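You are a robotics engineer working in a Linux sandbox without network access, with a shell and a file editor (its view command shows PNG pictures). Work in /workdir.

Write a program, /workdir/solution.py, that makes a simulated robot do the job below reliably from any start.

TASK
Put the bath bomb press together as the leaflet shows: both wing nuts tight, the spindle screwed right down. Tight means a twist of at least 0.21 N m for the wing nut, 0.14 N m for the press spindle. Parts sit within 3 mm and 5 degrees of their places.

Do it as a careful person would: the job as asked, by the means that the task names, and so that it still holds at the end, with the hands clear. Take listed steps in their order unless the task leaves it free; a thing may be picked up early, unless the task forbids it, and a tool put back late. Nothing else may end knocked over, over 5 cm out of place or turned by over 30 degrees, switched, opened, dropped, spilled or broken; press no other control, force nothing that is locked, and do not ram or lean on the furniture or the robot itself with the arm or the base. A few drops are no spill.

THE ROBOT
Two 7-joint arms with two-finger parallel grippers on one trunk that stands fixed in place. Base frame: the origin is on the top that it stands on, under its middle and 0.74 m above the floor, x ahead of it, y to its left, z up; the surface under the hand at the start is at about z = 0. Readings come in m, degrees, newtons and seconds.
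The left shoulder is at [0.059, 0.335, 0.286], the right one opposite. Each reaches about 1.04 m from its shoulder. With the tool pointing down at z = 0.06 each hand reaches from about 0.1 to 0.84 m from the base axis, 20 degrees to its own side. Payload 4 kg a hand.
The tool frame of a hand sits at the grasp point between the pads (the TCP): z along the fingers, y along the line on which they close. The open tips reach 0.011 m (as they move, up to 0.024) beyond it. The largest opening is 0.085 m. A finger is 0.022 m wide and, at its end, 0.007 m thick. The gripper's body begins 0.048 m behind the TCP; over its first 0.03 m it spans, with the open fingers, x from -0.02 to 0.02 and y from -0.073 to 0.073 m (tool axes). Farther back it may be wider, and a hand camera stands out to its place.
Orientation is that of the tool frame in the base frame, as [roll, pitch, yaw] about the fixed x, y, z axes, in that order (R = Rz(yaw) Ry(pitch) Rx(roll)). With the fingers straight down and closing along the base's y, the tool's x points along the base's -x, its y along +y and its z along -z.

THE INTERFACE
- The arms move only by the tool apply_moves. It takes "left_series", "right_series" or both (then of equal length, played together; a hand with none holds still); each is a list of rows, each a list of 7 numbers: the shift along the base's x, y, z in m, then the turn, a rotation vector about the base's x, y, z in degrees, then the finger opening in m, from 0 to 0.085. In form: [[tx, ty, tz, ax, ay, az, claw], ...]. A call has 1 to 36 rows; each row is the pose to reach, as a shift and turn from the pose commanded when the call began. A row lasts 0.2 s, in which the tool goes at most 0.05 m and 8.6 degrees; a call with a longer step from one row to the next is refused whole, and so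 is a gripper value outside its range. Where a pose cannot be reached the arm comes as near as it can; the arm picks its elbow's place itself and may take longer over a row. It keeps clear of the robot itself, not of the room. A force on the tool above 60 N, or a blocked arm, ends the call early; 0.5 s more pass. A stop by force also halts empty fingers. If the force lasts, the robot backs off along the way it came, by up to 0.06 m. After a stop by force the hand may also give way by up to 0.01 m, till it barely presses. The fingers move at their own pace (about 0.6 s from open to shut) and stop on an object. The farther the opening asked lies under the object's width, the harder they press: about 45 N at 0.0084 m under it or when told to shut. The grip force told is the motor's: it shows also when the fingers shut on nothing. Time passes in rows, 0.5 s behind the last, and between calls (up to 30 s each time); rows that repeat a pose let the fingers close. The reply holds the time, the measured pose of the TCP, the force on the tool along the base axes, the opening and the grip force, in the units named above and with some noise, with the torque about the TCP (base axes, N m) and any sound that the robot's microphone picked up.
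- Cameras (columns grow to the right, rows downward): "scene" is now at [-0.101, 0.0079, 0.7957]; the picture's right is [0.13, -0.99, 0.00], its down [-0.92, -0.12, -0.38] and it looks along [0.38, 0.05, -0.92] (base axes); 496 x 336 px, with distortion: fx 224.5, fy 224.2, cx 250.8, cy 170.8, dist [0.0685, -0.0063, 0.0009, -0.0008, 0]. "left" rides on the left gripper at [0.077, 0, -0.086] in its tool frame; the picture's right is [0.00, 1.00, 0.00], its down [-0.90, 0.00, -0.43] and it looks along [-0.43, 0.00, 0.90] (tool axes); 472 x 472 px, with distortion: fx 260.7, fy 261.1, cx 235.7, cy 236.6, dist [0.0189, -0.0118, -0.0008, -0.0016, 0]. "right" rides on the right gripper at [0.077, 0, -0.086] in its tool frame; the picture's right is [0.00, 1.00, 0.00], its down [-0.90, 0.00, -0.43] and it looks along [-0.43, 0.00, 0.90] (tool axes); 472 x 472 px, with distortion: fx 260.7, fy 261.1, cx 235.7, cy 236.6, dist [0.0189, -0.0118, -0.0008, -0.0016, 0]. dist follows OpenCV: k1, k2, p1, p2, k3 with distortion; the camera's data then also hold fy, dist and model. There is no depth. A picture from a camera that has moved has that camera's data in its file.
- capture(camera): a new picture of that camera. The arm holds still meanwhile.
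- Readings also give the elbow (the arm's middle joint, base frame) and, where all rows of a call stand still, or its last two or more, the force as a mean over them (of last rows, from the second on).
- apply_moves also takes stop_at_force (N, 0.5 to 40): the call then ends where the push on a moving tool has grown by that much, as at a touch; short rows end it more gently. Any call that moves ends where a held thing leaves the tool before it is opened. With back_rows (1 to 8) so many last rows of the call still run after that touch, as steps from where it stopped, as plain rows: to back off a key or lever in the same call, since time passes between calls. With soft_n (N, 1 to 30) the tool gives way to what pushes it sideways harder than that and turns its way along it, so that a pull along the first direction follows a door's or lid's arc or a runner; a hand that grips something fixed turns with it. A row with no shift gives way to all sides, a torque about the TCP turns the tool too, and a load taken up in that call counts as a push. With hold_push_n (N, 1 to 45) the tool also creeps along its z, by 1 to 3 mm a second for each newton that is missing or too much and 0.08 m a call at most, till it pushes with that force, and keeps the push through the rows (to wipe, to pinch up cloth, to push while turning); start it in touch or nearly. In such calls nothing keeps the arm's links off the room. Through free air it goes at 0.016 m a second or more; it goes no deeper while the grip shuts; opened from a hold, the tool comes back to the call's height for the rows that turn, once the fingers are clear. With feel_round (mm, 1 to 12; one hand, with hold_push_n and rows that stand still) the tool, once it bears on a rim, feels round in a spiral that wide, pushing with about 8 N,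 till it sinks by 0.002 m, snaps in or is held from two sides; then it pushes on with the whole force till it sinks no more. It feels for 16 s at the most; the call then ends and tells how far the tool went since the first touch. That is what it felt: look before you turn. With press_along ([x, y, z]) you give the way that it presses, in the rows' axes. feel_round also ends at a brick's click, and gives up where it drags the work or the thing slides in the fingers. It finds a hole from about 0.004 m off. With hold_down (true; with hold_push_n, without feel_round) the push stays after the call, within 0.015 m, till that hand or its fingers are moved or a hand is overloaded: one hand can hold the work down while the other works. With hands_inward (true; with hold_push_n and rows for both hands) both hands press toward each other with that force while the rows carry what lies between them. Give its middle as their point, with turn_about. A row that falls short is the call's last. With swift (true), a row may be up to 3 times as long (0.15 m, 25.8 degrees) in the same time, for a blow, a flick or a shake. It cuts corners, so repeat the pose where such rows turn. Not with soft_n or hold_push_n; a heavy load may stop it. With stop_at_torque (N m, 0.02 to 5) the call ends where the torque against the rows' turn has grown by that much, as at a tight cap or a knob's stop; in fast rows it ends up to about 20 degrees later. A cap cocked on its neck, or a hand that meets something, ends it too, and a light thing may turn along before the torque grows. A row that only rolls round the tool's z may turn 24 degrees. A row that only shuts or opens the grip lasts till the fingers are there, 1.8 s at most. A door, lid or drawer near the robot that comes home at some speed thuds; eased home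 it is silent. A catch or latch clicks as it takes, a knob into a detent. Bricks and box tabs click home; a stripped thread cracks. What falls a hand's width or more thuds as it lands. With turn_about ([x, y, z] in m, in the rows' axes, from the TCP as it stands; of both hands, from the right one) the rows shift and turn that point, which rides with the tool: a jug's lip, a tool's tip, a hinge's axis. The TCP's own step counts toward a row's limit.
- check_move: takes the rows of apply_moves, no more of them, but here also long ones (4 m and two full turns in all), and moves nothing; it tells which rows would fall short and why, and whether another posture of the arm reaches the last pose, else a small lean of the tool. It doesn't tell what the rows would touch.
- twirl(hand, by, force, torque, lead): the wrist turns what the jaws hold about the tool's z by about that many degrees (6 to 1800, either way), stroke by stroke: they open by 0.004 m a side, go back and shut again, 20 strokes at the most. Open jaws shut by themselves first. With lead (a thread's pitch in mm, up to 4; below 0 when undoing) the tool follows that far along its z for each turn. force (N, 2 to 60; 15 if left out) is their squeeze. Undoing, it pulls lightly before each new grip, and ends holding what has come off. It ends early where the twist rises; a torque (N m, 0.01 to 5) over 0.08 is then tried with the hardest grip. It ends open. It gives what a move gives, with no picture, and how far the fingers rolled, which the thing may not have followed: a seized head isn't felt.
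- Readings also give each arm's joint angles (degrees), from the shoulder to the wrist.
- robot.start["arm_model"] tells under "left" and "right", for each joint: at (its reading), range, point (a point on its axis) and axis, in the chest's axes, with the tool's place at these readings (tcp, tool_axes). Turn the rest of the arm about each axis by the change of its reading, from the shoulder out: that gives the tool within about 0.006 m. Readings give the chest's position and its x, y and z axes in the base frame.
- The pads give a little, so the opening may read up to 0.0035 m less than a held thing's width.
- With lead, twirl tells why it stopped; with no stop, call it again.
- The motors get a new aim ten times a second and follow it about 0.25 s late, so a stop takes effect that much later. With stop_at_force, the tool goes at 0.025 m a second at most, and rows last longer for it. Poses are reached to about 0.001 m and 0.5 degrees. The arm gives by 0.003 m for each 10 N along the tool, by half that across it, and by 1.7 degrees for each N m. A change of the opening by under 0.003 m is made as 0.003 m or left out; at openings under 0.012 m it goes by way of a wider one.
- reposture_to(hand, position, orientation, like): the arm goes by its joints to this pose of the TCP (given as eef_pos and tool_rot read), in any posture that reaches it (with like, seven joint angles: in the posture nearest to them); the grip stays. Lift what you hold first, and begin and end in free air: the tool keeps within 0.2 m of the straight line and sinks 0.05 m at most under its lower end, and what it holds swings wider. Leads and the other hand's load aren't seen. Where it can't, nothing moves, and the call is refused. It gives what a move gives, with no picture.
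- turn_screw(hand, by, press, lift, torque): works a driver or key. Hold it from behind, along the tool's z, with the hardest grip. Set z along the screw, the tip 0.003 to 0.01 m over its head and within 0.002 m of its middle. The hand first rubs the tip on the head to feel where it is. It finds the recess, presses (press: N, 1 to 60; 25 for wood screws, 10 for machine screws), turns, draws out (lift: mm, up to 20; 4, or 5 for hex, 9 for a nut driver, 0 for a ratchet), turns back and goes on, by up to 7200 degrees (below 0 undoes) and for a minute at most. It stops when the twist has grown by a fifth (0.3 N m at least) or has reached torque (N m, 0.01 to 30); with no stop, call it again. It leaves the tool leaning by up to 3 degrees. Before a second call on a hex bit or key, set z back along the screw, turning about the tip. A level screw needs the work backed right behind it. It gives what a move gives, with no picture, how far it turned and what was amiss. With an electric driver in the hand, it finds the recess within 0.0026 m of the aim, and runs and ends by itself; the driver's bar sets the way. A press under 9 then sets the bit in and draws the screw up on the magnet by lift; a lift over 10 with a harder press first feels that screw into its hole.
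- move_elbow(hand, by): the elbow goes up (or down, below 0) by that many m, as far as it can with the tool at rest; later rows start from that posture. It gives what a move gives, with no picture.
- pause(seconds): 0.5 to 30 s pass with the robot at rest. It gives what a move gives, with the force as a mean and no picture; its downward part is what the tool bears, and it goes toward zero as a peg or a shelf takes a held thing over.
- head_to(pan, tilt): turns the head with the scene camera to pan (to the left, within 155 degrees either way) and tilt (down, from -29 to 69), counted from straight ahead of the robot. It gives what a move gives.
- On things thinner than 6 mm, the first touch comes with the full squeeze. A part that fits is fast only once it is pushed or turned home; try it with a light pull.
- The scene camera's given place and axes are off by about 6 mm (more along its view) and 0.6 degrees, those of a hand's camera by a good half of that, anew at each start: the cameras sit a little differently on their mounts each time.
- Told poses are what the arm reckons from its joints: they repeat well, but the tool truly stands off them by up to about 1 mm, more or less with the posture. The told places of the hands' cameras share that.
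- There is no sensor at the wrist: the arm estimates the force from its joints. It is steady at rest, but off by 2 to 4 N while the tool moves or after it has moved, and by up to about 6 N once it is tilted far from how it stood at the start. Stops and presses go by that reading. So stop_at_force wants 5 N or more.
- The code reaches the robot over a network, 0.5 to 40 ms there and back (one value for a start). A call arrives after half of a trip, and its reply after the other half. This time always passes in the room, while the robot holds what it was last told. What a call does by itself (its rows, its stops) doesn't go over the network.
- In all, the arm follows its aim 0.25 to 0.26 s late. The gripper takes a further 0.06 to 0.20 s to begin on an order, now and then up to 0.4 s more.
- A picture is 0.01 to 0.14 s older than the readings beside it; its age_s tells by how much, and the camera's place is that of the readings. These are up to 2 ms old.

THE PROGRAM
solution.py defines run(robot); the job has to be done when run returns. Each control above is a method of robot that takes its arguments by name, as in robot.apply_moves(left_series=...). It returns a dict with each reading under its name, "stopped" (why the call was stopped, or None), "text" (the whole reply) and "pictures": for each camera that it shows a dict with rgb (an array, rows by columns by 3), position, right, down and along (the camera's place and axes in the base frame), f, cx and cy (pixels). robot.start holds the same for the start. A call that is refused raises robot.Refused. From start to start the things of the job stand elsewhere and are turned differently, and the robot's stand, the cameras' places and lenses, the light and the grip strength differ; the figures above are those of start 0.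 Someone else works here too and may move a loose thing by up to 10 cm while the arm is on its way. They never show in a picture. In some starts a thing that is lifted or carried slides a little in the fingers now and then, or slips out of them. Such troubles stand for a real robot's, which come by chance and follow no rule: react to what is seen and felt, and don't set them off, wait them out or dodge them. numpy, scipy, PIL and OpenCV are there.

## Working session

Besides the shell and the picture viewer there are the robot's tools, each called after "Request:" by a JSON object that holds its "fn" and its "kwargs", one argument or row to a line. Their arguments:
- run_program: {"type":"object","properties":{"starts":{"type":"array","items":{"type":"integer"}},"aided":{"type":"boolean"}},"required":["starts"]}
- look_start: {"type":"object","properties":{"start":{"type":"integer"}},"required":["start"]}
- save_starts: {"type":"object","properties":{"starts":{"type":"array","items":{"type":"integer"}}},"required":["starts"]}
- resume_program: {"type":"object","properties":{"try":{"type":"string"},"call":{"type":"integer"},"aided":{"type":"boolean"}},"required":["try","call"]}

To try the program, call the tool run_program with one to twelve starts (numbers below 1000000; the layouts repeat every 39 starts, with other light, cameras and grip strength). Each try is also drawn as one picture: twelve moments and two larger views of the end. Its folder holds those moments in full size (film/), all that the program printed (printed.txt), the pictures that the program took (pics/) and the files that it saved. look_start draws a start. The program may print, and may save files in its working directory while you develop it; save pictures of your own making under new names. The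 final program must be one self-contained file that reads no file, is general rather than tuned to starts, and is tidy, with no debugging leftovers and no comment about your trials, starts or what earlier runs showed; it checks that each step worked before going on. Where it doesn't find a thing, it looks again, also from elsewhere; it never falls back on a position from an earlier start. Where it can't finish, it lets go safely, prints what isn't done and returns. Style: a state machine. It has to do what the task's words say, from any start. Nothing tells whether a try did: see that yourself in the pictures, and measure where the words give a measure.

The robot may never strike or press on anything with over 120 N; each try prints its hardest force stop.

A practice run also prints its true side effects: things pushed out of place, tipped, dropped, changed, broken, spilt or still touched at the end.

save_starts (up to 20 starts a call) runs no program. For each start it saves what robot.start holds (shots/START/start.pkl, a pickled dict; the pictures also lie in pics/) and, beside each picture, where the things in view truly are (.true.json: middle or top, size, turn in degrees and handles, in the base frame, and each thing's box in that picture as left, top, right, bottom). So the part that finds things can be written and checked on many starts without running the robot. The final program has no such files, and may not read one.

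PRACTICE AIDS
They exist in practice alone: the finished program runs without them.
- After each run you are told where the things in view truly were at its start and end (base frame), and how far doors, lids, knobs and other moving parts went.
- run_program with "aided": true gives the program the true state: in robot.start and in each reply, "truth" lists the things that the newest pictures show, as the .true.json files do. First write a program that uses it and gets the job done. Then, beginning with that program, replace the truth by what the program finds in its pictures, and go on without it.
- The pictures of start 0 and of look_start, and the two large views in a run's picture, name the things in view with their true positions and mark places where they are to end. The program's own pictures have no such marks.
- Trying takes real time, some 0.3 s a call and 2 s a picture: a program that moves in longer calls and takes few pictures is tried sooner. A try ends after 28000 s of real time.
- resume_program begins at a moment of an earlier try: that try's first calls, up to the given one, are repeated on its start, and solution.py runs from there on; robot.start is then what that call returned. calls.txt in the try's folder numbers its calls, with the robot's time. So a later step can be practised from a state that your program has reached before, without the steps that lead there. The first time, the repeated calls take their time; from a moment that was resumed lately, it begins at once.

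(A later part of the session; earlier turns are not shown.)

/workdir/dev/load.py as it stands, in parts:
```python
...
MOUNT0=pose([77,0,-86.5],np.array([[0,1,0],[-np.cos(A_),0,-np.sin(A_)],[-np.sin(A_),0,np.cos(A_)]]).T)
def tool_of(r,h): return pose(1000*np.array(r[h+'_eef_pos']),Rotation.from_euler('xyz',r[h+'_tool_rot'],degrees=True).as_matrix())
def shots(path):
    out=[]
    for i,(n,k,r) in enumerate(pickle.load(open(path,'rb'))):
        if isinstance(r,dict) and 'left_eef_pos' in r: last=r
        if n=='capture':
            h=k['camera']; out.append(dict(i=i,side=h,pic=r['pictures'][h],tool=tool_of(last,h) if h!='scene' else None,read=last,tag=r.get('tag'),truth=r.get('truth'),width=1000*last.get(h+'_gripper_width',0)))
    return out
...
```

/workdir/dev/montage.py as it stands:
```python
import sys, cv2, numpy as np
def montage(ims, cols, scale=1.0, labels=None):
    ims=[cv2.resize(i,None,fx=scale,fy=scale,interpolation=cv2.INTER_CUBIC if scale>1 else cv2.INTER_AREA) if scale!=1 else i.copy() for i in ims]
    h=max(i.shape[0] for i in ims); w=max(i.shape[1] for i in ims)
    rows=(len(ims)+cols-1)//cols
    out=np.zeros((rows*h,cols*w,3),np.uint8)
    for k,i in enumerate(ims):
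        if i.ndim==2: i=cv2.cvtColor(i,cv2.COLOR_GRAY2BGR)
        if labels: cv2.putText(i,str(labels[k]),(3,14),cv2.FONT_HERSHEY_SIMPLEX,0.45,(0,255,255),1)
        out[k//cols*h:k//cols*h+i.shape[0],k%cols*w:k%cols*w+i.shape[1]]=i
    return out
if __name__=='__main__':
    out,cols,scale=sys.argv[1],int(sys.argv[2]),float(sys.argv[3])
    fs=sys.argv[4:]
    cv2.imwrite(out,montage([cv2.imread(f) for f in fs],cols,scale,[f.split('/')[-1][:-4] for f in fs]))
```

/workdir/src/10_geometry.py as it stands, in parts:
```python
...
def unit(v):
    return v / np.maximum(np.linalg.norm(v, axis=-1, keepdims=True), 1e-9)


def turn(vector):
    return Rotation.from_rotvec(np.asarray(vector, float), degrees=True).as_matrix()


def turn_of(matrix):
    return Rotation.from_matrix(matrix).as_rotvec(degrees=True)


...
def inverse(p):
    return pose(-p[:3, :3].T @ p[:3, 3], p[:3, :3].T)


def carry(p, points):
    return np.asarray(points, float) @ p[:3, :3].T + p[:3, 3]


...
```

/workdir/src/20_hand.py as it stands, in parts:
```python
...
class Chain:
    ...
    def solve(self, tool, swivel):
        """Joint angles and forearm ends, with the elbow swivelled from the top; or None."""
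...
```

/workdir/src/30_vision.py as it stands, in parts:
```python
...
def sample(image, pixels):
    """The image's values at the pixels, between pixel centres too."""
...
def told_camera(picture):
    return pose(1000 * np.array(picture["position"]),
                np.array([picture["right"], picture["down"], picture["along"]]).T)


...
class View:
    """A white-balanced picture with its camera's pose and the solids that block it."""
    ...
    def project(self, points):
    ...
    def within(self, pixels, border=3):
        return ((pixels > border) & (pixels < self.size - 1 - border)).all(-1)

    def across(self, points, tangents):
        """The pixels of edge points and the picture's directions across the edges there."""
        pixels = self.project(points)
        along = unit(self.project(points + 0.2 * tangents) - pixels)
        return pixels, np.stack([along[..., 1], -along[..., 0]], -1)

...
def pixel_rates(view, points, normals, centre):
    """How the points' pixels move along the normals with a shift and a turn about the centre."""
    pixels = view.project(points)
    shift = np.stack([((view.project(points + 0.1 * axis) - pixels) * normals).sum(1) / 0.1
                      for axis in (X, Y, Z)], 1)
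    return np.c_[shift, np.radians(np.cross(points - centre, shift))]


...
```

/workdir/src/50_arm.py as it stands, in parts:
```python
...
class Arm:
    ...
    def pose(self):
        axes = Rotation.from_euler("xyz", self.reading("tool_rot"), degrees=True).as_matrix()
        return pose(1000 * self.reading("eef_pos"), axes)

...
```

```bash
cd /workdir; cat dev/build.py dev/devtools.py dev/load.py dev/fingers.py dev/e4.py
```

```text
import sys,glob
parts=[open(f).read() for f in sorted(glob.glob('/workdir/src/*.py'))]
src='\n\n'.join(parts)
if len(sys.argv)>1:
    src+='\n\n'+open('/workdir/dev/devtools.py').read()
    for f in sys.argv[1:]:
        src+='\n\n'+(open(f).read() if f.endswith('.py') else f)
open('/workdir/solution.py','w').write(src)
import pickle, time, os
np.set_printoptions(precision=2,suppress=True,linewidth=200)
class Recorder:
    """dev only: logs every reply; can replay the head of an earlier log"""
    def __init__(s, robot, replay=None, upto=0):
        s.robot=robot; s.Refused=robot.Refused; s.log=[]; s.n=0
        s.old=pickle.load(open(replay,'rb')) if replay else None; s.upto=upto
        s.start=s.old[0][2] if s.old else robot.start
        s.log.append(('start',{},s.start))
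    def __getattr__(s,name):
        def f(**kw):
            s.n+=1
            if s.old and s.n<=s.upto:
                n,k,r=s.old[s.n]
                assert n==name,('replay mismatch',s.n,n,name)
            else:
                try: r=getattr(s.robot,name)(**kw)
                except s.Refused as e: r=str(e); print('    REFUSED',name,r[:300])
            s.log.append((name,kw,r))
            if isinstance(r,str): raise s.Refused(r)
            return r
        return f
    def save(s): pickle.dump(s.log,open('log.pkl','wb'))
    def tag(s,t): s.log[-1][2]['tag']=t
def truth_solids(truth, skip=()):
    out=[box((-2000,2000),(-2000,2000),(-50,0)),cylinder(45,0,900),cylinder(55,0,340,60,330),cylinder(55,0,340,60,-330)]
    for t in truth:
        if t['name'] in skip: continue
        c=1000*np.array(t['centre']);h=500*np.array(t['size']);P=pose(c,turn(Z*t['yaw']))
        if t['name']=='leaflet': out.append(Solid(P@spun(X*-36),(210,5,165)))
        elif t['name']=='press base': out+=[s.at(shifted(P,-Z*84.5)) for s in (box((-95,95),(-55,55),(0,12)),cylinder(6,0,169,70),cylinder(6,0,169,-70))]
        elif t['tilt']>45: out.append(Solid(P,(h.max(),h.max(),500*(t['foot_top_z'][1]-t['foot_top_z'][0]))))
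        else: out.append(Solid(P,h))
    return out
def find(truth,name): return [t for t in truth if t['name']==name]
def look_pose(point,dist,yaw,tilt,roll=0,row=200):
    R=pointing_down(yaw)@turn(Y*tilt)@turn(X*roll)
    a=math.asin(.43)+math.atan((row-236.6)/261)
    d=np.array([-math.sin(a),0,math.cos(a)])
    return pose(point-R@(np.array([77,0,-86.5])+d*dist),R)
import glob,sys,pickle,time
sys.path.insert(0,'/workdir/dev')
from montage import montage
for _f in sorted(glob.glob('/workdir/src/*.py')): exec(compile(open(_f).read(),_f,'exec'),globals())
np.set_printoptions(precision=2,suppress=True,linewidth=200)
import fingers as FG
from scipy.optimize import least_squares
A_=np.arcsin(0.43)
MOUNT0=pose([77,0,-86.5],np.array([[0,1,0],[-np.cos(A_),0,-np.sin(A_)],[-np.sin(A_),0,np.cos(A_)]]).T)
def tool_of(r,h): return pose(1000*np.array(r[h+'_eef_pos']),Rotation.from_euler('xyz',r[h+'_tool_rot'],degrees=True).as_matrix())
def shots(path):
    out=[]
    for i,(n,k,r) in enumerate(pickle.load(open(path,'rb'))):
        if isinstance(r,dict) and 'left_eef_pos' in r: last=r
        if n=='capture':
            h=k['camera']; out.append(dict(i=i,side=h,pic=r['pictures'][h],tool=tool_of(last,h) if h!='scene' else None,read=last,tag=r.get('tag'),truth=r.get('truth'),width=1000*last.get(h+'_gripper_width',0)))
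    return out
def tpose(t): 
    R=turn(Z*t['yaw']); return pose(1000*np.array(t['centre'])-Z*500*t['size'][2],R)
def draw(view,items,crop=None,S=3,others=(),gain=170):
    im=np.clip(view.rgb[:,:,::-1]*gain,0,255).astype(np.uint8)
    pts=[view.project(sh.outline(p,view,others)[0]) for sh,p in items]
    x0=y0=0
    if crop:
        a=np.concatenate(pts) if sum(map(len,pts)) else view.project(items[0][1][:3,3])[None]
        c=(a.min(0)+a.max(0))/2; x0,y0=np.clip(c-crop/2,0,view.size-crop).astype(int); im=im[y0:y0+crop,x0:x0+crop]
    im=cv2.resize(im,None,fx=S,fy=S,interpolation=cv2.INTER_CUBIC)
    for k,q in enumerate(pts):
        for u in q: cv2.circle(im,tuple(np.round(((u-[x0,y0]+.5)*S-.5)*8).astype(int)),7,[(0,0,255),(0,255,0),(255,0,255),(255,0,0)][k%4],-1,cv2.LINE_AA,3)
    return im
import pickle,cv2,sys,glob,numpy as np
sys.path.insert(0,'/workdir/dev')
from xlib import *
from montage import montage
from scipy.optimize import least_squares
from scipy.sparse import lil_matrix
np.set_printoptions(precision=2,suppress=True,linewidth=200)
a=np.arcsin(0.43)
C0=np.array([[0,1,0],[-np.cos(a),0,-np.sin(a)],[-np.sin(a),0,np.cos(a)]]); P0=np.array([77.,0,-86.5])
K=(260.7,261.1,235.7,236.6); D=[0.0189,-0.0118,-0.0008,-0.0016]
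def proj(P,x):
    q=((P-P0)@C0.T-x[:3])@rv(x[3:]).T
    u,v=q[...,0]/q[...,2],q[...,1]/q[...,2]; r=u*u+v*v; g=1+D[0]*r+D[1]*r*r
    return np.stack([K[0]*(u*g+2*D[2]*u*v+D[3]*(r+2*u*u))+K[2],K[1]*(v*g+D[2]*(r+2*v*v)+2*D[3]*u*v)+K[3]],-1)
def back(uv,x,ax,val):
    n=cv2.undistortPoints(np.array([[uv]],float),np.array([[K[0],0,K[2]],[0,K[1],K[3]],[0,0,1]]),np.array(D)).ravel()
    d=np.r_[n,1]@rv(x[3:])@C0; o=P0+x[:3]@C0
    return o+d*(val-o[ax])/d[ax]
def samples(S,n=8):
    t=(np.arange(n)+.5)/n
    P=S[:,None,0]+(S[:,None,1]-S[:,None,0])*t[None,:,None]; T=np.repeat((S[:,1]-S[:,0])[:,None],n,1)
    P=P.reshape(-1,3);T=T.reshape(-1,3);T=T/np.linalg.norm(T,axis=1,keepdims=True)
    m=np.array([1,-1,1])
    return np.r_[P,P*m],np.r_[T,-T*m]
def normals(P,T,x):
    u=proj(P,x);t=proj(P+T*.2,x)-u;t/=np.linalg.norm(t,axis=-1,keepdims=True)
    return u,np.stack([t[...,1],-t[...,0]],-1)
def samp(im,u): return cv2.remap(im,u[...,0].astype(np.float32),u[...,1].astype(np.float32),cv2.INTER_LINEAR,borderMode=cv2.BORDER_REPLICATE)
def measure(g,u,n,rng):
    s=np.arange(-rng-1,rng+1.01,.25); t=np.c_[-n[:,1],n[:,0]]
    pr=sum(samp(g,u[:,None]+n[:,None]*s[None,:,None]+k*t[:,None]) for k in(-1,0,1))/3
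    d=pr[:,8:]-pr[:,:-8]; s=s[4:-4]
    k=np.clip(d.argmax(1),2,len(s)-3); i=np.arange(len(u))
    a,b,c=d[i,k-2],d[i,k],d[i,k+2]
    off=s[k]+np.clip(.25*(a-c)/np.minimum(a-2*b+c,-1e-6),-.5,.5)
    ok=(b>8)&(u.min(1)>3)&(u.max(1)<468)&(abs(off)<rng-.5)
    return u+n*off[:,None],ok
def fit(g,S,x=None):
    P,T=samples(S)
    if x is None:
        G=np.stack(np.meshgrid(np.arange(-9,9.1,.75),np.arange(-9,9.1,.75),np.arange(-15,15.1,1.5),indexing='ij'),-1).reshape(-1,3)
        p,t=P[::2],T[::2]
        _,n=normals(p,t,np.zeros(6)); u=proj(p[None]-(G@C0)[:,None],np.zeros(6))
        L=cv2.GaussianBlur(np.log(g+10),(0,0),1.5)
        sc=np.clip(samp(L,u+2.5*n)-samp(L,u-2.5*n),-.5,.5).sum(1)
        x=np.r_[G[sc.argmax()],0,0,0]
        rs=(5,3,2,2)
    else: rs=(2,2)
    for rng in rs:
        u,n=normals(P,T,x); m,ok=measure(g,u,n,rng)
        f=lambda x:np.r_[((proj(P,x)-m)*n).sum(1)[ok]/.3,x[3:]/.4]
        x=least_squares(f,x,loss='cauchy').x
    r=((proj(P,x)-m)*n).sum(1)
    return x,m,n,ok,r
if __name__=='__main__':
    x5=np.array([2.3,0.6,7.0,0,0,0])
    # picture segments on the right half, dark side to the right of the direction
    seg=[((325.7,303),(329.3,283),1,42.6),((357,385),(329,323),1,42.6),((333,276.3),(347,276.1),0,10.),
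         ((265,428.4),(295,428),0,9),((231,438.7),(258,429.8),0,9),((297.7,430),(299.2,439),0,9),
         ((303,442.5),(317,448),0,12),((319,449),(331,457),0,14),((333,458.5),(342,467),0,14),
         ((351,465),(373.5,403),0,-13),((394,322),(407,340),0,7),((416,346),(428,351.5),0,19),((430,353),(440,362),0,19)]
    S=np.array([[back(a,x5,ax,v),back(b,x5,ax,v)] for a,b,ax,v in seg]); print(S.reshape(-1,6))
    G=[];names=[]
    for f in sorted(glob.glob('/workdir/shots/*/start.pkl')):
        s=pickle.load(open(f,'rb'))
        for h in('left','right'):
            G.append(cv2.GaussianBlur(s['pictures'][h]['rgb'].astype(np.float32).mean(2),(0,0),.6));names.append(f.split('/')[-2]+h[0])
    S0=S.copy();Xs=[None]*len(G)
    for it in range(4):
        F=[fit(g,S,x if it>1 else None) for g,x in zip(G,Xs)]
        X=np.array([f[0] for f in F]); R=np.array([np.where(f[3],f[4],np.nan) for f in F])
        good=(np.abs(np.nan_to_num(R,nan=9))<.6).mean(1); print(it,'inl',np.percentile(good,[0,10,50]),'mean',X.mean(0),'sd',X.std(0))
        print(np.nanmedian(np.abs(R).reshape(len(G),2,-1,8),axis=(0,1,3)))
        use=[i for i in range(len(G)) if good[i]>.5]
        def f(z):
            S=z[:S0.size].reshape(S0.shape); X=z[S0.size:].reshape(-1,6); P,T=samples(S)
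            out=[np.r_[np.where(F[i][3]&(abs(F[i][4])<(3 if it<2 else 1)),((proj(P,x)-F[i][1])*F[i][2]).sum(1),0)/.3,x/[2.5,2.5,4,.35,.35,.35]] for i,x in zip(use,X)]
            T0=S0[:,1]-S0[:,0];T0/=np.linalg.norm(T0,axis=1,keepdims=True)
            pri=np.r_[(S-S0).ravel()/8,((S-S0)*T0[:,None]).sum(2).ravel()/.1,(S[:2,:,1].ravel()-42.6)/.02,(S[0,0,2]-S[0,1,2])/.05,(S[1,0,0]-S[1,1,0])/.05]
            return np.r_[np.concatenate(out),pri]
        z=np.r_[S.ravel(),X[use].ravel()]; nr=len(f(z)); per=len(S)*16+6
        sp=lil_matrix((nr,len(z)),dtype=int)
        for j in range(len(use)):
            sp[j*per:(j+1)*per,S0.size+6*j:S0.size+6*j+6]=1
            for k in range(len(S)):
                for side in(0,1): sp[j*per+side*len(S)*8+k*8:j*per+side*len(S)*8+k*8+8,k*6:k*6+6]=1
        sp[len(use)*per:,:S0.size]=1
        from scipy.optimize._numdiff import approx_derivative, group_columns
        import scipy.sparse as ss, scipy.sparse.linalg as sl
        sp=sp.tocsc();gr=group_columns(sp)
        for k in range(6):
            r=f(z);J=approx_derivative(f,z,method='2-point',abs_step=1e-5,sparsity=(sp,gr))
            w=np.ones(nr); idx=np.array([j*per+np.arange(per-6) for j in range(len(use))]).ravel(); w[idx]=1/(1+r[idx]**2)
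            z=z-sl.spsolve((J.T@ss.diags(w)@J).tocsc(),J.T@(w*r))
        S=z[:S0.size].reshape(S0.shape); X[use]=z[S0.size:].reshape(-1,6); Xs=list(X)
    print(S.reshape(-1,6)); print([(n,round(g,2)) for n,g in zip(names,good) if g<.6]); print(X[:10]); print(np.abs(X).max(0))
    pickle.dump(S,open('/workdir/dev/fingerS.pkl','wb'))
def run(robot):
    rec=Recorder(robot)
    try: go(rec)
    finally: rec.save()
def go(robot):
    print(os.getcwd(), os.path.exists('/workdir/NOTES.md'))
    rig=Rig(robot); truth=robot.start['truth']; W=truth_solids(truth)
    rng=np.random.default_rng(int(truth[0]['centre'][0]*1e4))
    t0=time.time()
    def tr(arm,T):
        pl=arm.posture([T],W)
        if pl is None or arm.gap(T,W)<12: return False
        try: arm.travel(T,W)
        except Setback as e: print(e); return False
        print(arm.side,pl[0],arm.joints,arm.joints-pl[1],(arm.pose-T)[:3,3],round(apart(arm.pose,T)[1],2),rig.readings['time_s'],round(time.time()-t0))
        return True
    def snap(arm,tag): robot.capture(camera=arm.side); robot.tag(tag)
    park={'left':pose((330,560,300),pointing_down(90)),'right':pose((330,-500,300),pointing_down(-90))}
    for a in (rig.left,rig.right): tr(a,park[a.side]); snap(a,'park')
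    B=1000*np.array(find(truth,'press base')[0]['centre'])
    for a in (rig.left,rig.right):
        n=0
        for yaw in np.arange(0,360,22.5):
            for k in range(10):
                T=look_pose(B*[1,1,.7],rng.uniform(210,300),yaw+rng.uniform(-10,10),rng.uniform(-35,25),rng.uniform(-15,15))
                if tr(a,T): snap(a,'base'); break
        tr(a,park[a.side])
```

View /workdir/start0/pics/000_scene.png

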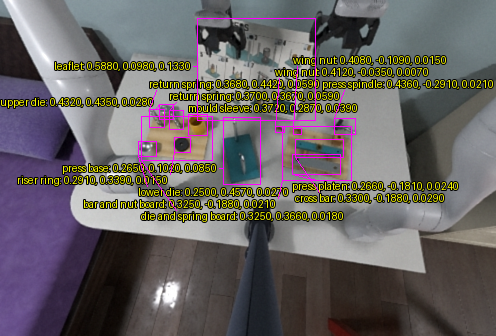

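```bash
cd /workdir; ls runs/005_start0 runs/005_start0/pics; cat dev/e2.py dev/montage.py dev/pk.py; cat shots/0/pics/000_scene.true.json | python3 -c "
import json,sys
for t in json.load(sys.stdin)['things']: print(t)"
```

```text
runs/005_start0:
a0.pkl
a1.pkl
a10.pkl
a2.pkl
a3.pkl
a4.pkl
a5.pkl
a6.pkl
a7.pkl
a8.pkl
a9.pkl
b0.pkl
b1.pkl
b2.pkl
b3.pkl
b4.pkl
b5.pkl
b6.pkl
calls.txt
film
film.png
leaf00.pkl
leaf01.pkl
leaf02.pkl
leaf03.pkl
leaf04.pkl
leaf05.pkl
leaf06.pkl
leaf07.pkl
leaf08.pkl
leaf09.pkl
leaf10.pkl
leaf11.pkl
pics
printed.txt
solution.py

runs/005_start0/pics:
000_left.json
000_left.png
000_right.json
000_right.png
000_scene.json
000_scene.png
005_left.json
005_left.png
007_left.json
007_left.png
009_left.json
009_left.png
011_left.json
011_left.png
014_left.json
014_left.png
016_left.json
016_left.png
018_left.json
018_left.png
020_left.json
020_left.png
023_left.json
023_left.png
025_left.json
025_left.png
027_left.json
027_left.png
029_left.json
029_left.png
034_left.json
034_left.png
036_left.json
036_left.png
038_left.json
038_left.png
040_left.json
040_left.png
044_left.json
044_left.png
047_left.json
047_left.png
051_left.json
051_left.png
053_left.json
053_left.png
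057_left.json
057_left.png
059_left.json
059_left.png
061_left.json
061_left.png
065_right.json
065_right.png
067_right.json
067_right.png
070_right.json
070_right.png
072_right.json
072_right.png
074_right.json
074_right.png
077_right.json
077_right.png
079_right.json
079_right.png
def run(robot):
    x=X(robot)
    x.go('right',[0.35,-0.35,0.35])
    R=Rz(-9)@Ry(-25)@DOWN
    x.go('left',[0.35,0.18,0.35],R)
    k=0
    for z,xx in ((0.17,0.585),(0.11,0.545),(0.05,0.515)):
        for y in (0.25,0.15,0.05,-0.05):
            x.look('left',[xx-(0.1-y)*0.158+0.02,y,z+0.025],0.165,R,f'leaf{k:02d}'); k+=1
    x.go('left',[0.35,0.3,0.35],DOWN)
    V=Ry(25.5)@DOWN   # camera straight down
    x.look('left',[0.33,0.37,0.0],0.33,V,'a0')
    x.look('left',[0.27,0.37,0.0],0.26,V,'a1')
    x.look('left',[0.37,0.37,0.0],0.26,V,'a2')
    x.look('left',[0.29,0.34,0.02],0.17,DOWN,'a3')
    x.go('left',x.cmd['left'][0]+[0,0,.1])
    x.look('left',[0.25,0.457,0.03],0.17,DOWN,'a4')
    x.go('left',x.cmd['left'][0]+[0,0,.1])
    x.look('left',[0.372,0.287,0.06],0.18,DOWN,'a5')
    x.go('left',x.cmd['left'][0]+[0,0,.1])
    x.look('left',[0.37,0.40,0.08],0.2,DOWN,'a6')
    x.look('left',[0.432,0.435,0.04],0.22,V,'a7')
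    x.go('left',x.cmd['left'][0]+[0,0,.15])
    x.look('left',[0.265,0.102,0.1],0.25,V,'a8')
    x.look('left',[0.265,0.102,0.1],0.25,Rz(-70)@DOWN,'a9')
    x.look('left',[0.265,0.102,0.09],0.26,Rz(-71)@Ry(-35)@DOWN,'a10')
    x.go('left',[0.35,0.35,0.4],DOWN)
    x.look('right',[0.33,-0.19,0.0],0.33,V,'b0')
    x.look('right',[0.28,-0.19,0.0],0.22,V,'b1')
    x.look('right',[0.40,-0.10,0.01],0.16,V,'b2')
    x.look('right',[0.41,-0.27,0.02],0.17,V,'b3')
    x.look('right',[0.41,-0.27,0.02],0.2,DOWN,'b4')
    x.look('right',[0.38,-0.10,0.01],0.18,DOWN,'b5')
    x.look('right',[0.30,-0.18,0.02],0.22,Ry(-25)@DOWN,'b6')
import sys, cv2, numpy as np
def montage(ims, cols, scale=1.0, labels=None):
    ims=[cv2.resize(i,None,fx=scale,fy=scale,interpolation=cv2.INTER_CUBIC if scale>1 else cv2.INTER_AREA) if scale!=1 else i.copy() for i in ims]
    h=max(i.shape[0] for i in ims); w=max(i.shape[1] for i in ims)
    rows=(len(ims)+cols-1)//cols
    out=np.zeros((rows*h,cols*w,3),np.uint8)
    for k,i in enumerate(ims):
        if i.ndim==2: i=cv2.cvtColor(i,cv2.COLOR_GRAY2BGR)
        if labels: cv2.putText(i,str(labels[k]),(3,14),cv2.FONT_HERSHEY_SIMPLEX,0.45,(0,255,255),1)
        out[k//cols*h:k//cols*h+i.shape[0],k%cols*w:k%cols*w+i.shape[1]]=i
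    return out
if __name__=='__main__':
    out,cols,scale=sys.argv[1],int(sys.argv[2]),float(sys.argv[3])
    fs=sys.argv[4:]
    cv2.imwrite(out,montage([cv2.imread(f) for f in fs],cols,scale,[f.split('/')[-1][:-4] for f in fs]))
import pickle,cv2,sys,glob
sys.path.insert(0,'/workdir/dev')
from montage import montage
out,cols,scale=sys.argv[1],int(sys.argv[2]),float(sys.argv[3])
fs=sys.argv[4:]
ims=[pickle.load(open(f,'rb'))['pic']['rgb'][::-1,::-1,::-1].copy() for f in fs]
cv2.imwrite(out,montage(ims,cols,scale,[f.split('/')[-1][:-4] for f in fs]))
{'name': 'press base', 'centre': [0.265, 0.102, 0.085], 'size': [0.19, 0.11, 0.169], 'yaw': 19.0, 'tilt': 0, 'foot_top_z': [0.0, 0.169], 'box': [223, 117, 260, 184]}
{'name': 'riser ring', 'centre': [0.291, 0.339, 0.015], 'size': [0.058, 0.058, 0.014], 'yaw': 59.0, 'tilt': 0, 'foot_top_z': [0.008, 0.022], 'box': [174, 137, 190, 152]}
{'name': 'lower die', 'centre': [0.25, 0.457, 0.027], 'size': [0.048, 0.048, 0.038], 'yaw': 96.0, 'tilt': 0, 'foot_top_z': [0.008, 0.046], 'box': [138, 141, 156, 156]}
{'name': 'mould sleeve', 'centre': [0.372, 0.287, 0.039], 'size': [0.056, 0.056, 0.062], 'yaw': -89.0, 'tilt': 0, 'foot_top_z': [0.008, 0.07], 'box': [188, 114, 207, 135]}
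{'name': 'upper die', 'centre': [0.432, 0.435, 0.028], 'size': [0.048, 0.048, 0.048], 'yaw': 100.0, 'tilt': 12, 'foot_top_z': [-0.001, 0.057], 'box': [159, 104, 173, 119]}
{'name': 'press platen', 'centre': [0.266, -0.181, 0.024], 'size': [0.17, 0.04, 0.008], 'yaw': -97.0, 'tilt': 0, 'foot_top_z': [0.02, 0.028], 'box': [292, 154, 340, 174]}
{'name': 'cross bar', 'centre': [0.33, -0.188, 0.029], 'size': [0.17, 0.03, 0.018], 'yaw': -97.0, 'tilt': 0, 'foot_top_z': [0.02, 0.038], 'box': [295, 139, 343, 157]}
{'name': 'return spring', 'centre': [0.37, 0.367, 0.059], 'size': [0.02, 0.02, 0.102], 'yaw': -89.0, 'tilt': 0, 'foot_top_z': [0.008, 0.11], 'box': [169, 110, 183, 129]}
{'name': 'return spring', 'centre': [0.368, 0.442, 0.059], 'size': [0.02, 0.02, 0.102], 'yaw': -89.0, 'tilt': 0, 'foot_top_z': [0.008, 0.11], 'box': [149, 109, 164, 127]}
{'name': 'press spindle', 'centre': [0.436, -0.291, 0.021], 'size': [0.048, 0.042, 0.076], 'yaw': 153.0, 'tilt': 90, 'foot_top_z': [0.0, 0.042], 'box': [334, 118, 355, 134]}
{'name': 'wing nut', 'centre': [0.412, -0.035, 0.007], 'size': [0.033, 0.014, 0.02], 'yaw': -96.0, 'tilt': 90, 'foot_top_z': [0.0, 0.014], 'box': [275, 126, 284, 132]}
{'name': 'wing nut', 'centre': [0.408, -0.109, 0.015], 'size': [0.033, 0.014, 0.02], 'yaw': -112.0, 'tilt': 90, 'foot_top_z': [0.008, 0.022], 'box': [293, 128, 301, 134]}
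{'name': 'leaflet', 'centre': [0.588, 0.098, 0.133], 'size': [0.42, 0.193, 0.265], 'yaw': -99.0, 'tilt': 0, 'foot_top_z': [0.0, 0.265], 'box': [197, 18, 315, 120]}
{'name': 'bar and nut board', 'centre': [0.325, -0.188, 0.021], 'size': [0.24, 0.18, 0.042], 'yaw': -97.0, 'tilt': 0, 'foot_top_z': [0.0, 0.042], 'box': [282, 126, 351, 180]}
{'name': 'die and spring board', 'centre': [0.325, 0.366, 0.018], 'size': [0.24, 0.18, 0.036], 'yaw': -89.0, 'tilt': 0, 'foot_top_z': [0.0, 0.036], 'box': [141, 116, 212, 160]}
```

```bash
cd /workdir; python3 dev/pk.py /tmp/a.png 3 1.3 runs/005_start0/a{1,3,4,5,6,7}.pkl; python3 dev/pk.py /tmp/b.png 3 1.3 runs/005_start0/b{1,2,3,4,5,6}.pkl; python3 -c "
import pickle
d=pickle.load(open('runs/005_start0/b3.pkl','rb')); print(d.keys()); print({k:v for k,v in d['pic'].items() if k!='rgb'})"
```

```text
dict_keys(['pic', 'truth', 'read'])
{'position': array([ 0.4104, -0.27  ,  0.1919]), 'right': array([-5.6e-03,  1.0e+00,  4.0e-04]), 'down': array([1.    , 0.0056, 0.002 ]), 'along': array([ 2.e-03,  4.e-04, -1.e+00]), 'f': 260.7, 'cx': 235.7, 'cy': 236.6, 'fy': 261.1, 'dist': array([ 0.0189, -0.0118, -0.0008, -0.0016,  0.    ]), 'model': 'radial', 'age_s': 0.035}
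```

View /tmp/a.png

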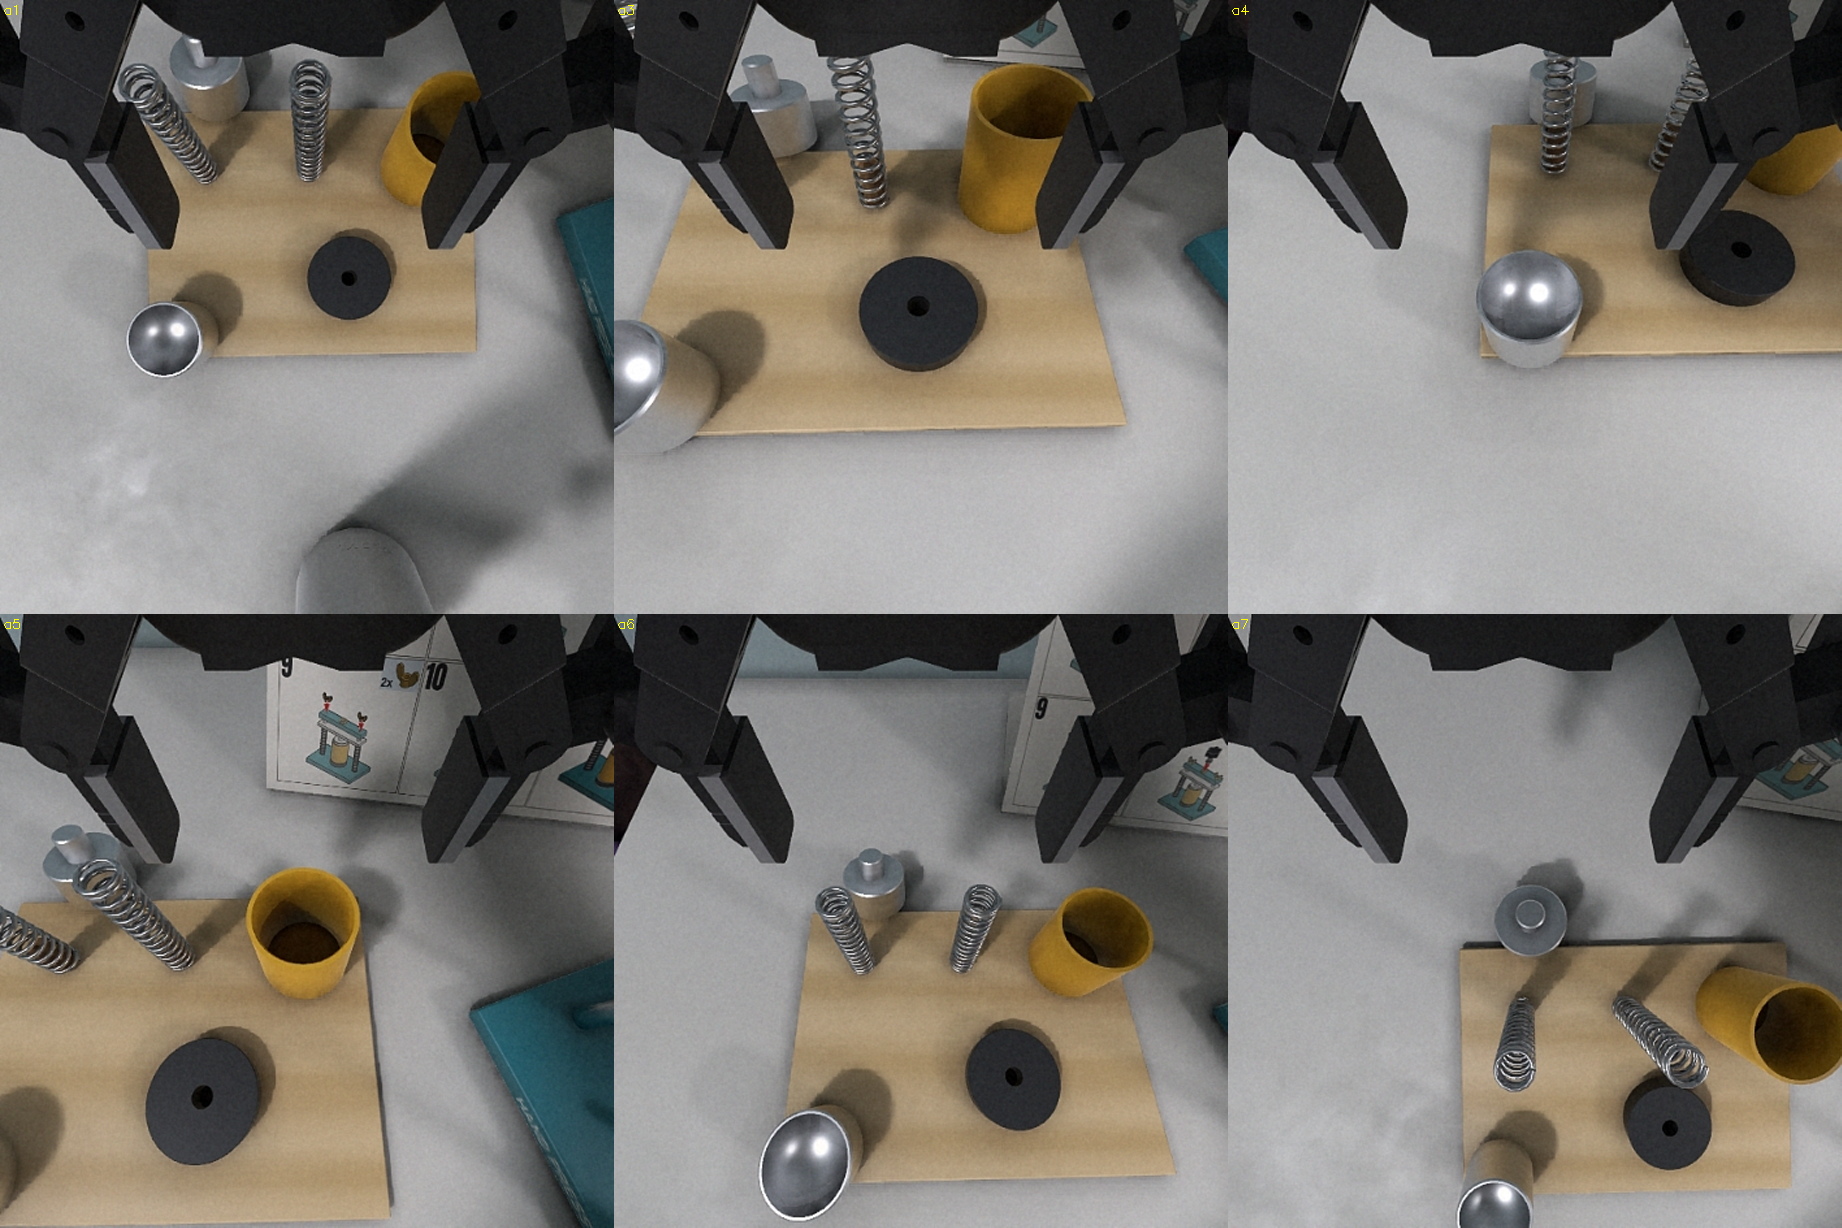

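View /tmp/b.png

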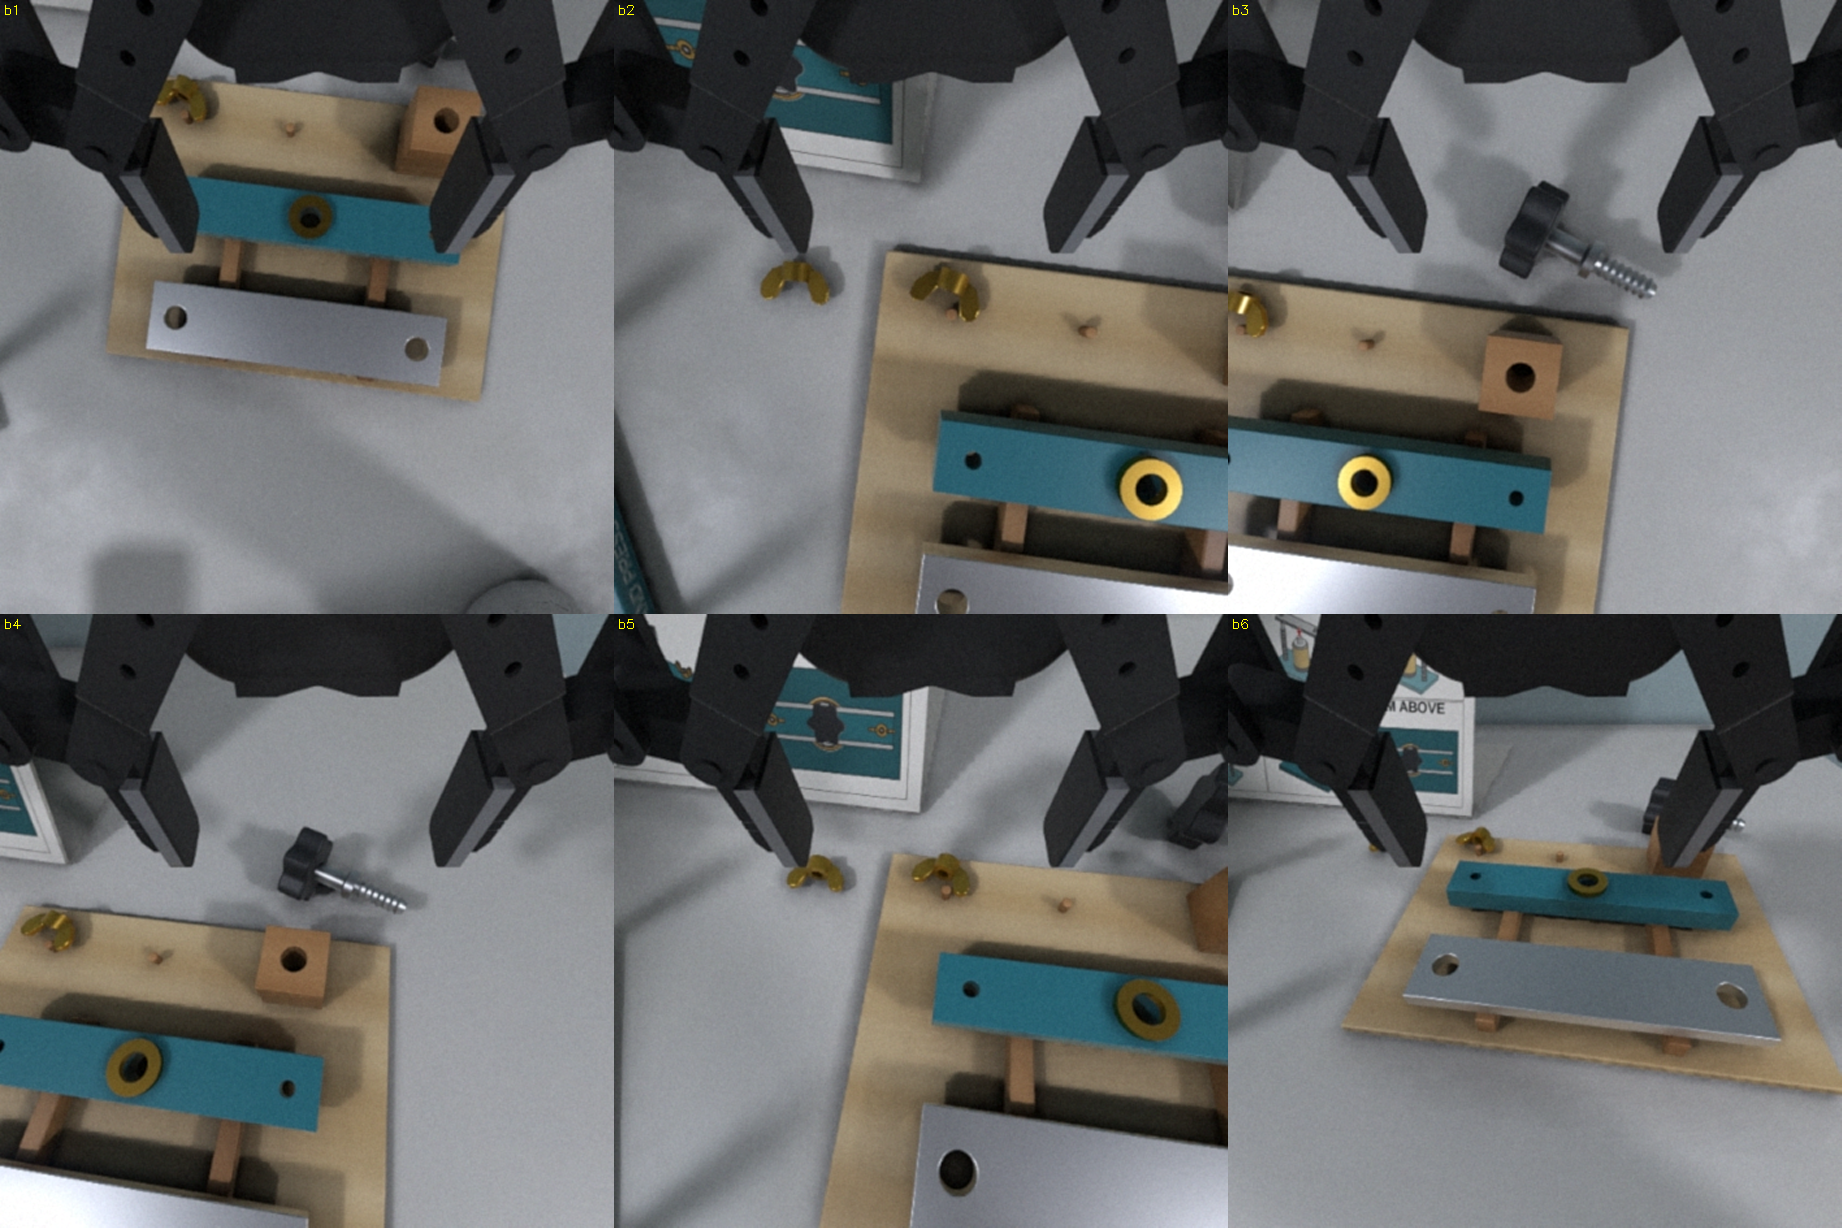

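```bash
cd /workdir; cat > src/32_mount.py <<'EOF'
# ---------------------------------------------------------------- a hand camera's true place

# Stretches of one open finger's outline in the tool frame, with the finger on their right.
FINGER_OUTLINE = np.array([
    [(-3.56, 42.6, 10.71), (7.16, 42.6, 10.71)], [(-10.59, 42.6, -23.2), (-10.56, 42.6, 5.3)],
    [(10.26, 44.14, 8.64), (10.23, 50.19, 8.77)], [(10.41, 8.99, -48.67), (10.3, 15.78, -48.63)],
    [(10.47, 2.08, -50.27), (10.41, 8.14, -48.61)], [(8.09, 16.18, -50.02), (8.27, 18.74, -51.16)],
    [(8.14, 19.15, -51.3), (8.4, 21.0, -52.71)], [(8.52, 21.35, -53.15), (8.31, 22.72, -54.36)],
    [(7.42, 55.85, -10.45), (7.46, 55.9, -18.46)], [(11.5, 52.4, -27.57), (12.78, 53.59, -30.16)],
    [(12.74, 55.33, -32.7), (11.18, 57.32, -34.98)]])


def true_mount(pictures, told):
    """The camera's pose in the tool frame, from the open fingers' outline in its pictures."""
    shares = (np.arange(8)[:, None, None] + 0.5) / 8
    points = (FINGER_OUTLINE[:, 0] * (1 - shares) + FINGER_OUTLINE[:, 1] * shares).reshape(-1, 3)
    tangents = np.tile(unit(FINGER_OUTLINE[:, 1] - FINGER_OUTLINE[:, 0]), (8, 1))
    points, tangents = np.r_[points, points * [1, -1, 1]], np.r_[tangents, tangents * [-1, 1, -1]]
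    view = View(pictures[0], told, np.ones(3))
    light = np.mean([cv2.GaussianBlur(p["rgb"].mean(2).astype(np.float32), (0, 0), 0.6) for p in pictures], 0)

    normals = view.across(points, tangents)[1]
    shifts = np.stack(np.meshgrid(*np.linspace(-1, 1, 25) * [[10], [9], [14]]), -1).reshape(-1, 3)
    pixels = view.project(points[::2] + shifts[:, None])
    smooth = cv2.GaussianBlur(np.log(light + 10), (0, 0), 1.5)
    steps = sample(smooth, pixels + 2.5 * normals[::2]) - sample(smooth, pixels - 2.5 * normals[::2])
    hand = pose(shifts[np.clip(steps, -0.5, 0.5).sum(1).argmax()])

    for reach in (5, 3, 2, 2, 2):
        moved = carry(hand, points)
        pixels, normals = view.across(moved, tangents @ hand[:3, :3].T)
        offsets = np.arange(-reach - 1, reach + 1.01, 0.25)
        lines = pixels[:, None] + normals[:, None] * offsets[:, None]
        profile = sum(sample(light, lines + k * normals[:, None, ::-1] * [1, -1]) for k in (-1, 0, 1)) / 3
        slope = profile[:, 8:] - profile[:, :-8]
        rows, best = np.arange(len(points)), np.clip(slope.argmax(1), 2, slope.shape[1] - 3)
        a, b, c = (slope[rows, best + k] for k in (-2, 0, 2))
        found = offsets[best + 4] + np.clip(0.25 * (a - c) / np.minimum(a - 2 * b + c, -1e-6), -0.5, 0.5)
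        clear = (b > 8) & view.within(pixels) & (np.abs(found) < reach - 0.5)
        rates, change = pixel_rates(view, moved, normals, view.eye), np.zeros(6)
        stiffness = np.diag([0.01, 0.01, 0.01, 8, 8, 8])
        for scale in (reach / 2, reach / 4, reach / 6, reach / 6):
            weights = clear / (scale ** 2 + (found - rates @ change) ** 2)
            change = np.linalg.solve(rates.T @ (weights[:, None] * rates) + stiffness, rates.T @ (weights * found)
                                     - stiffness @ np.r_[0, 0, 0, turn_of(hand[:3, :3])])
        hand = pose(view.eye + change[:3], turn(change[3:])) @ pose(-view.eye) @ hand
    return inverse(hand) @ told, float(np.mean(clear & (np.abs(found - rates @ change) < 0.6)))
EOF
cat > /tmp/t1.py <<'EOF'
exec(open('/workdir/dev/load.py').read())
S=pickle.load(open('/workdir/dev/fingerS.pkl','rb'))
print(S.reshape(-1,6))
G=[];D=[]
for k in range(39):
    s=pickle.load(open(f'/workdir/shots/{k}/start.pkl','rb'))
    for h in('left','right'):
        p=s['pictures'][h]; told=inverse(tool_of(s,h))@told_camera(p)
        t=time.time(); m,g=true_mount([p],told); t=time.time()-t
        G.append(g); D.append(np.r_[m[:3,3]-MOUNT0[:3,3],turn_of(m[:3,:3]@MOUNT0[:3,:3].T),told[:3,3]-MOUNT0[:3,3],turn_of(told[:3,:3]@MOUNT0[:3,:3].T)])
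print(t,np.percentile(G,[0,10,50,90]));D=np.array(D);print(D.mean(0),D.std(0))
sh=shots('/workdir/runs/007_start0/log.pkl')
for h in('left','right'):
    M=[]
    for s in sh:
        if s['side']!=h: continue
        m,g=true_mount([s['pic']],MOUNT0); M.append(np.r_[m[:3,3]-MOUNT0[:3,3],turn_of(m[:3,:3]@MOUNT0[:3,:3].T),g])
    M=np.array(M);print(h,M[0],np.median(M,0),M.std(0))
    m,g=true_mount([s['pic'] for s in sh if s['side']==h],MOUNT0); print(np.r_[m[:3,3]-MOUNT0[:3,3],turn_of(m[:3,:3]@MOUNT0[:3,:3].T),g])
EOF
python3 /tmp/t1.py
```

```text
[[ -3.56  42.6   10.71   7.16  42.6   10.71]
 [-10.59  42.59 -23.22 -10.56  42.61   5.3 ]
 [ 10.26  44.14   8.64  10.23  50.19   8.77]
 [ 10.41   8.99 -48.67  10.3   15.78 -48.63]
 [ 10.47   2.08 -50.27  10.41   8.14 -48.61]
 [  6.43  16.53 -45.99   8.59  15.99 -47.77]
 [  8.09  16.18 -50.02   8.27  18.74 -51.16]
 [  8.14  19.15 -51.3    8.4   21.   -52.71]
 [  8.52  21.35 -53.15   8.31  22.72 -54.36]
 [ -2.24  34.2  -43.36  -2.22  48.46 -26.77]
 [  7.42  55.85 -10.45   7.46  55.9  -18.46]
 [ 11.5   52.4  -27.57  12.78  53.59 -30.16]
 [ 12.74  55.33 -32.7   11.18  57.32 -34.98]]
0.23065876960754395 [0.64 0.83 0.94 0.98]
[ 0.06  0.04 -0.04 -0.09 -0.01 -0.02 -0.14  0.02 -0.75 -0.02 -0.02 -0.02] [2.56 2.05 3.75 0.19 0.21 0.2  0.47 0.49 0.62 0.06 0.06 0.06]
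left [-2.56 -2.3   3.24  0.   -0.06 -0.04  0.96] [-2.56 -2.29  3.21  0.   -0.05 -0.05  0.93] [0.07 0.22 0.09 0.07 0.05 0.07 0.13]
[-2.56 -2.3   3.21  0.01 -0.04 -0.05  0.98]
right [-0.62  1.18 -2.87 -0.49  0.23 -0.4   0.9 ] [-0.64  1.19 -2.87 -0.49  0.24 -0.4   0.9 ] [0.09 0.13 0.06 0.04 0.06 0.05 0.09]
[-0.65  1.22 -2.9  -0.48  0.26 -0.39  0.99]
```

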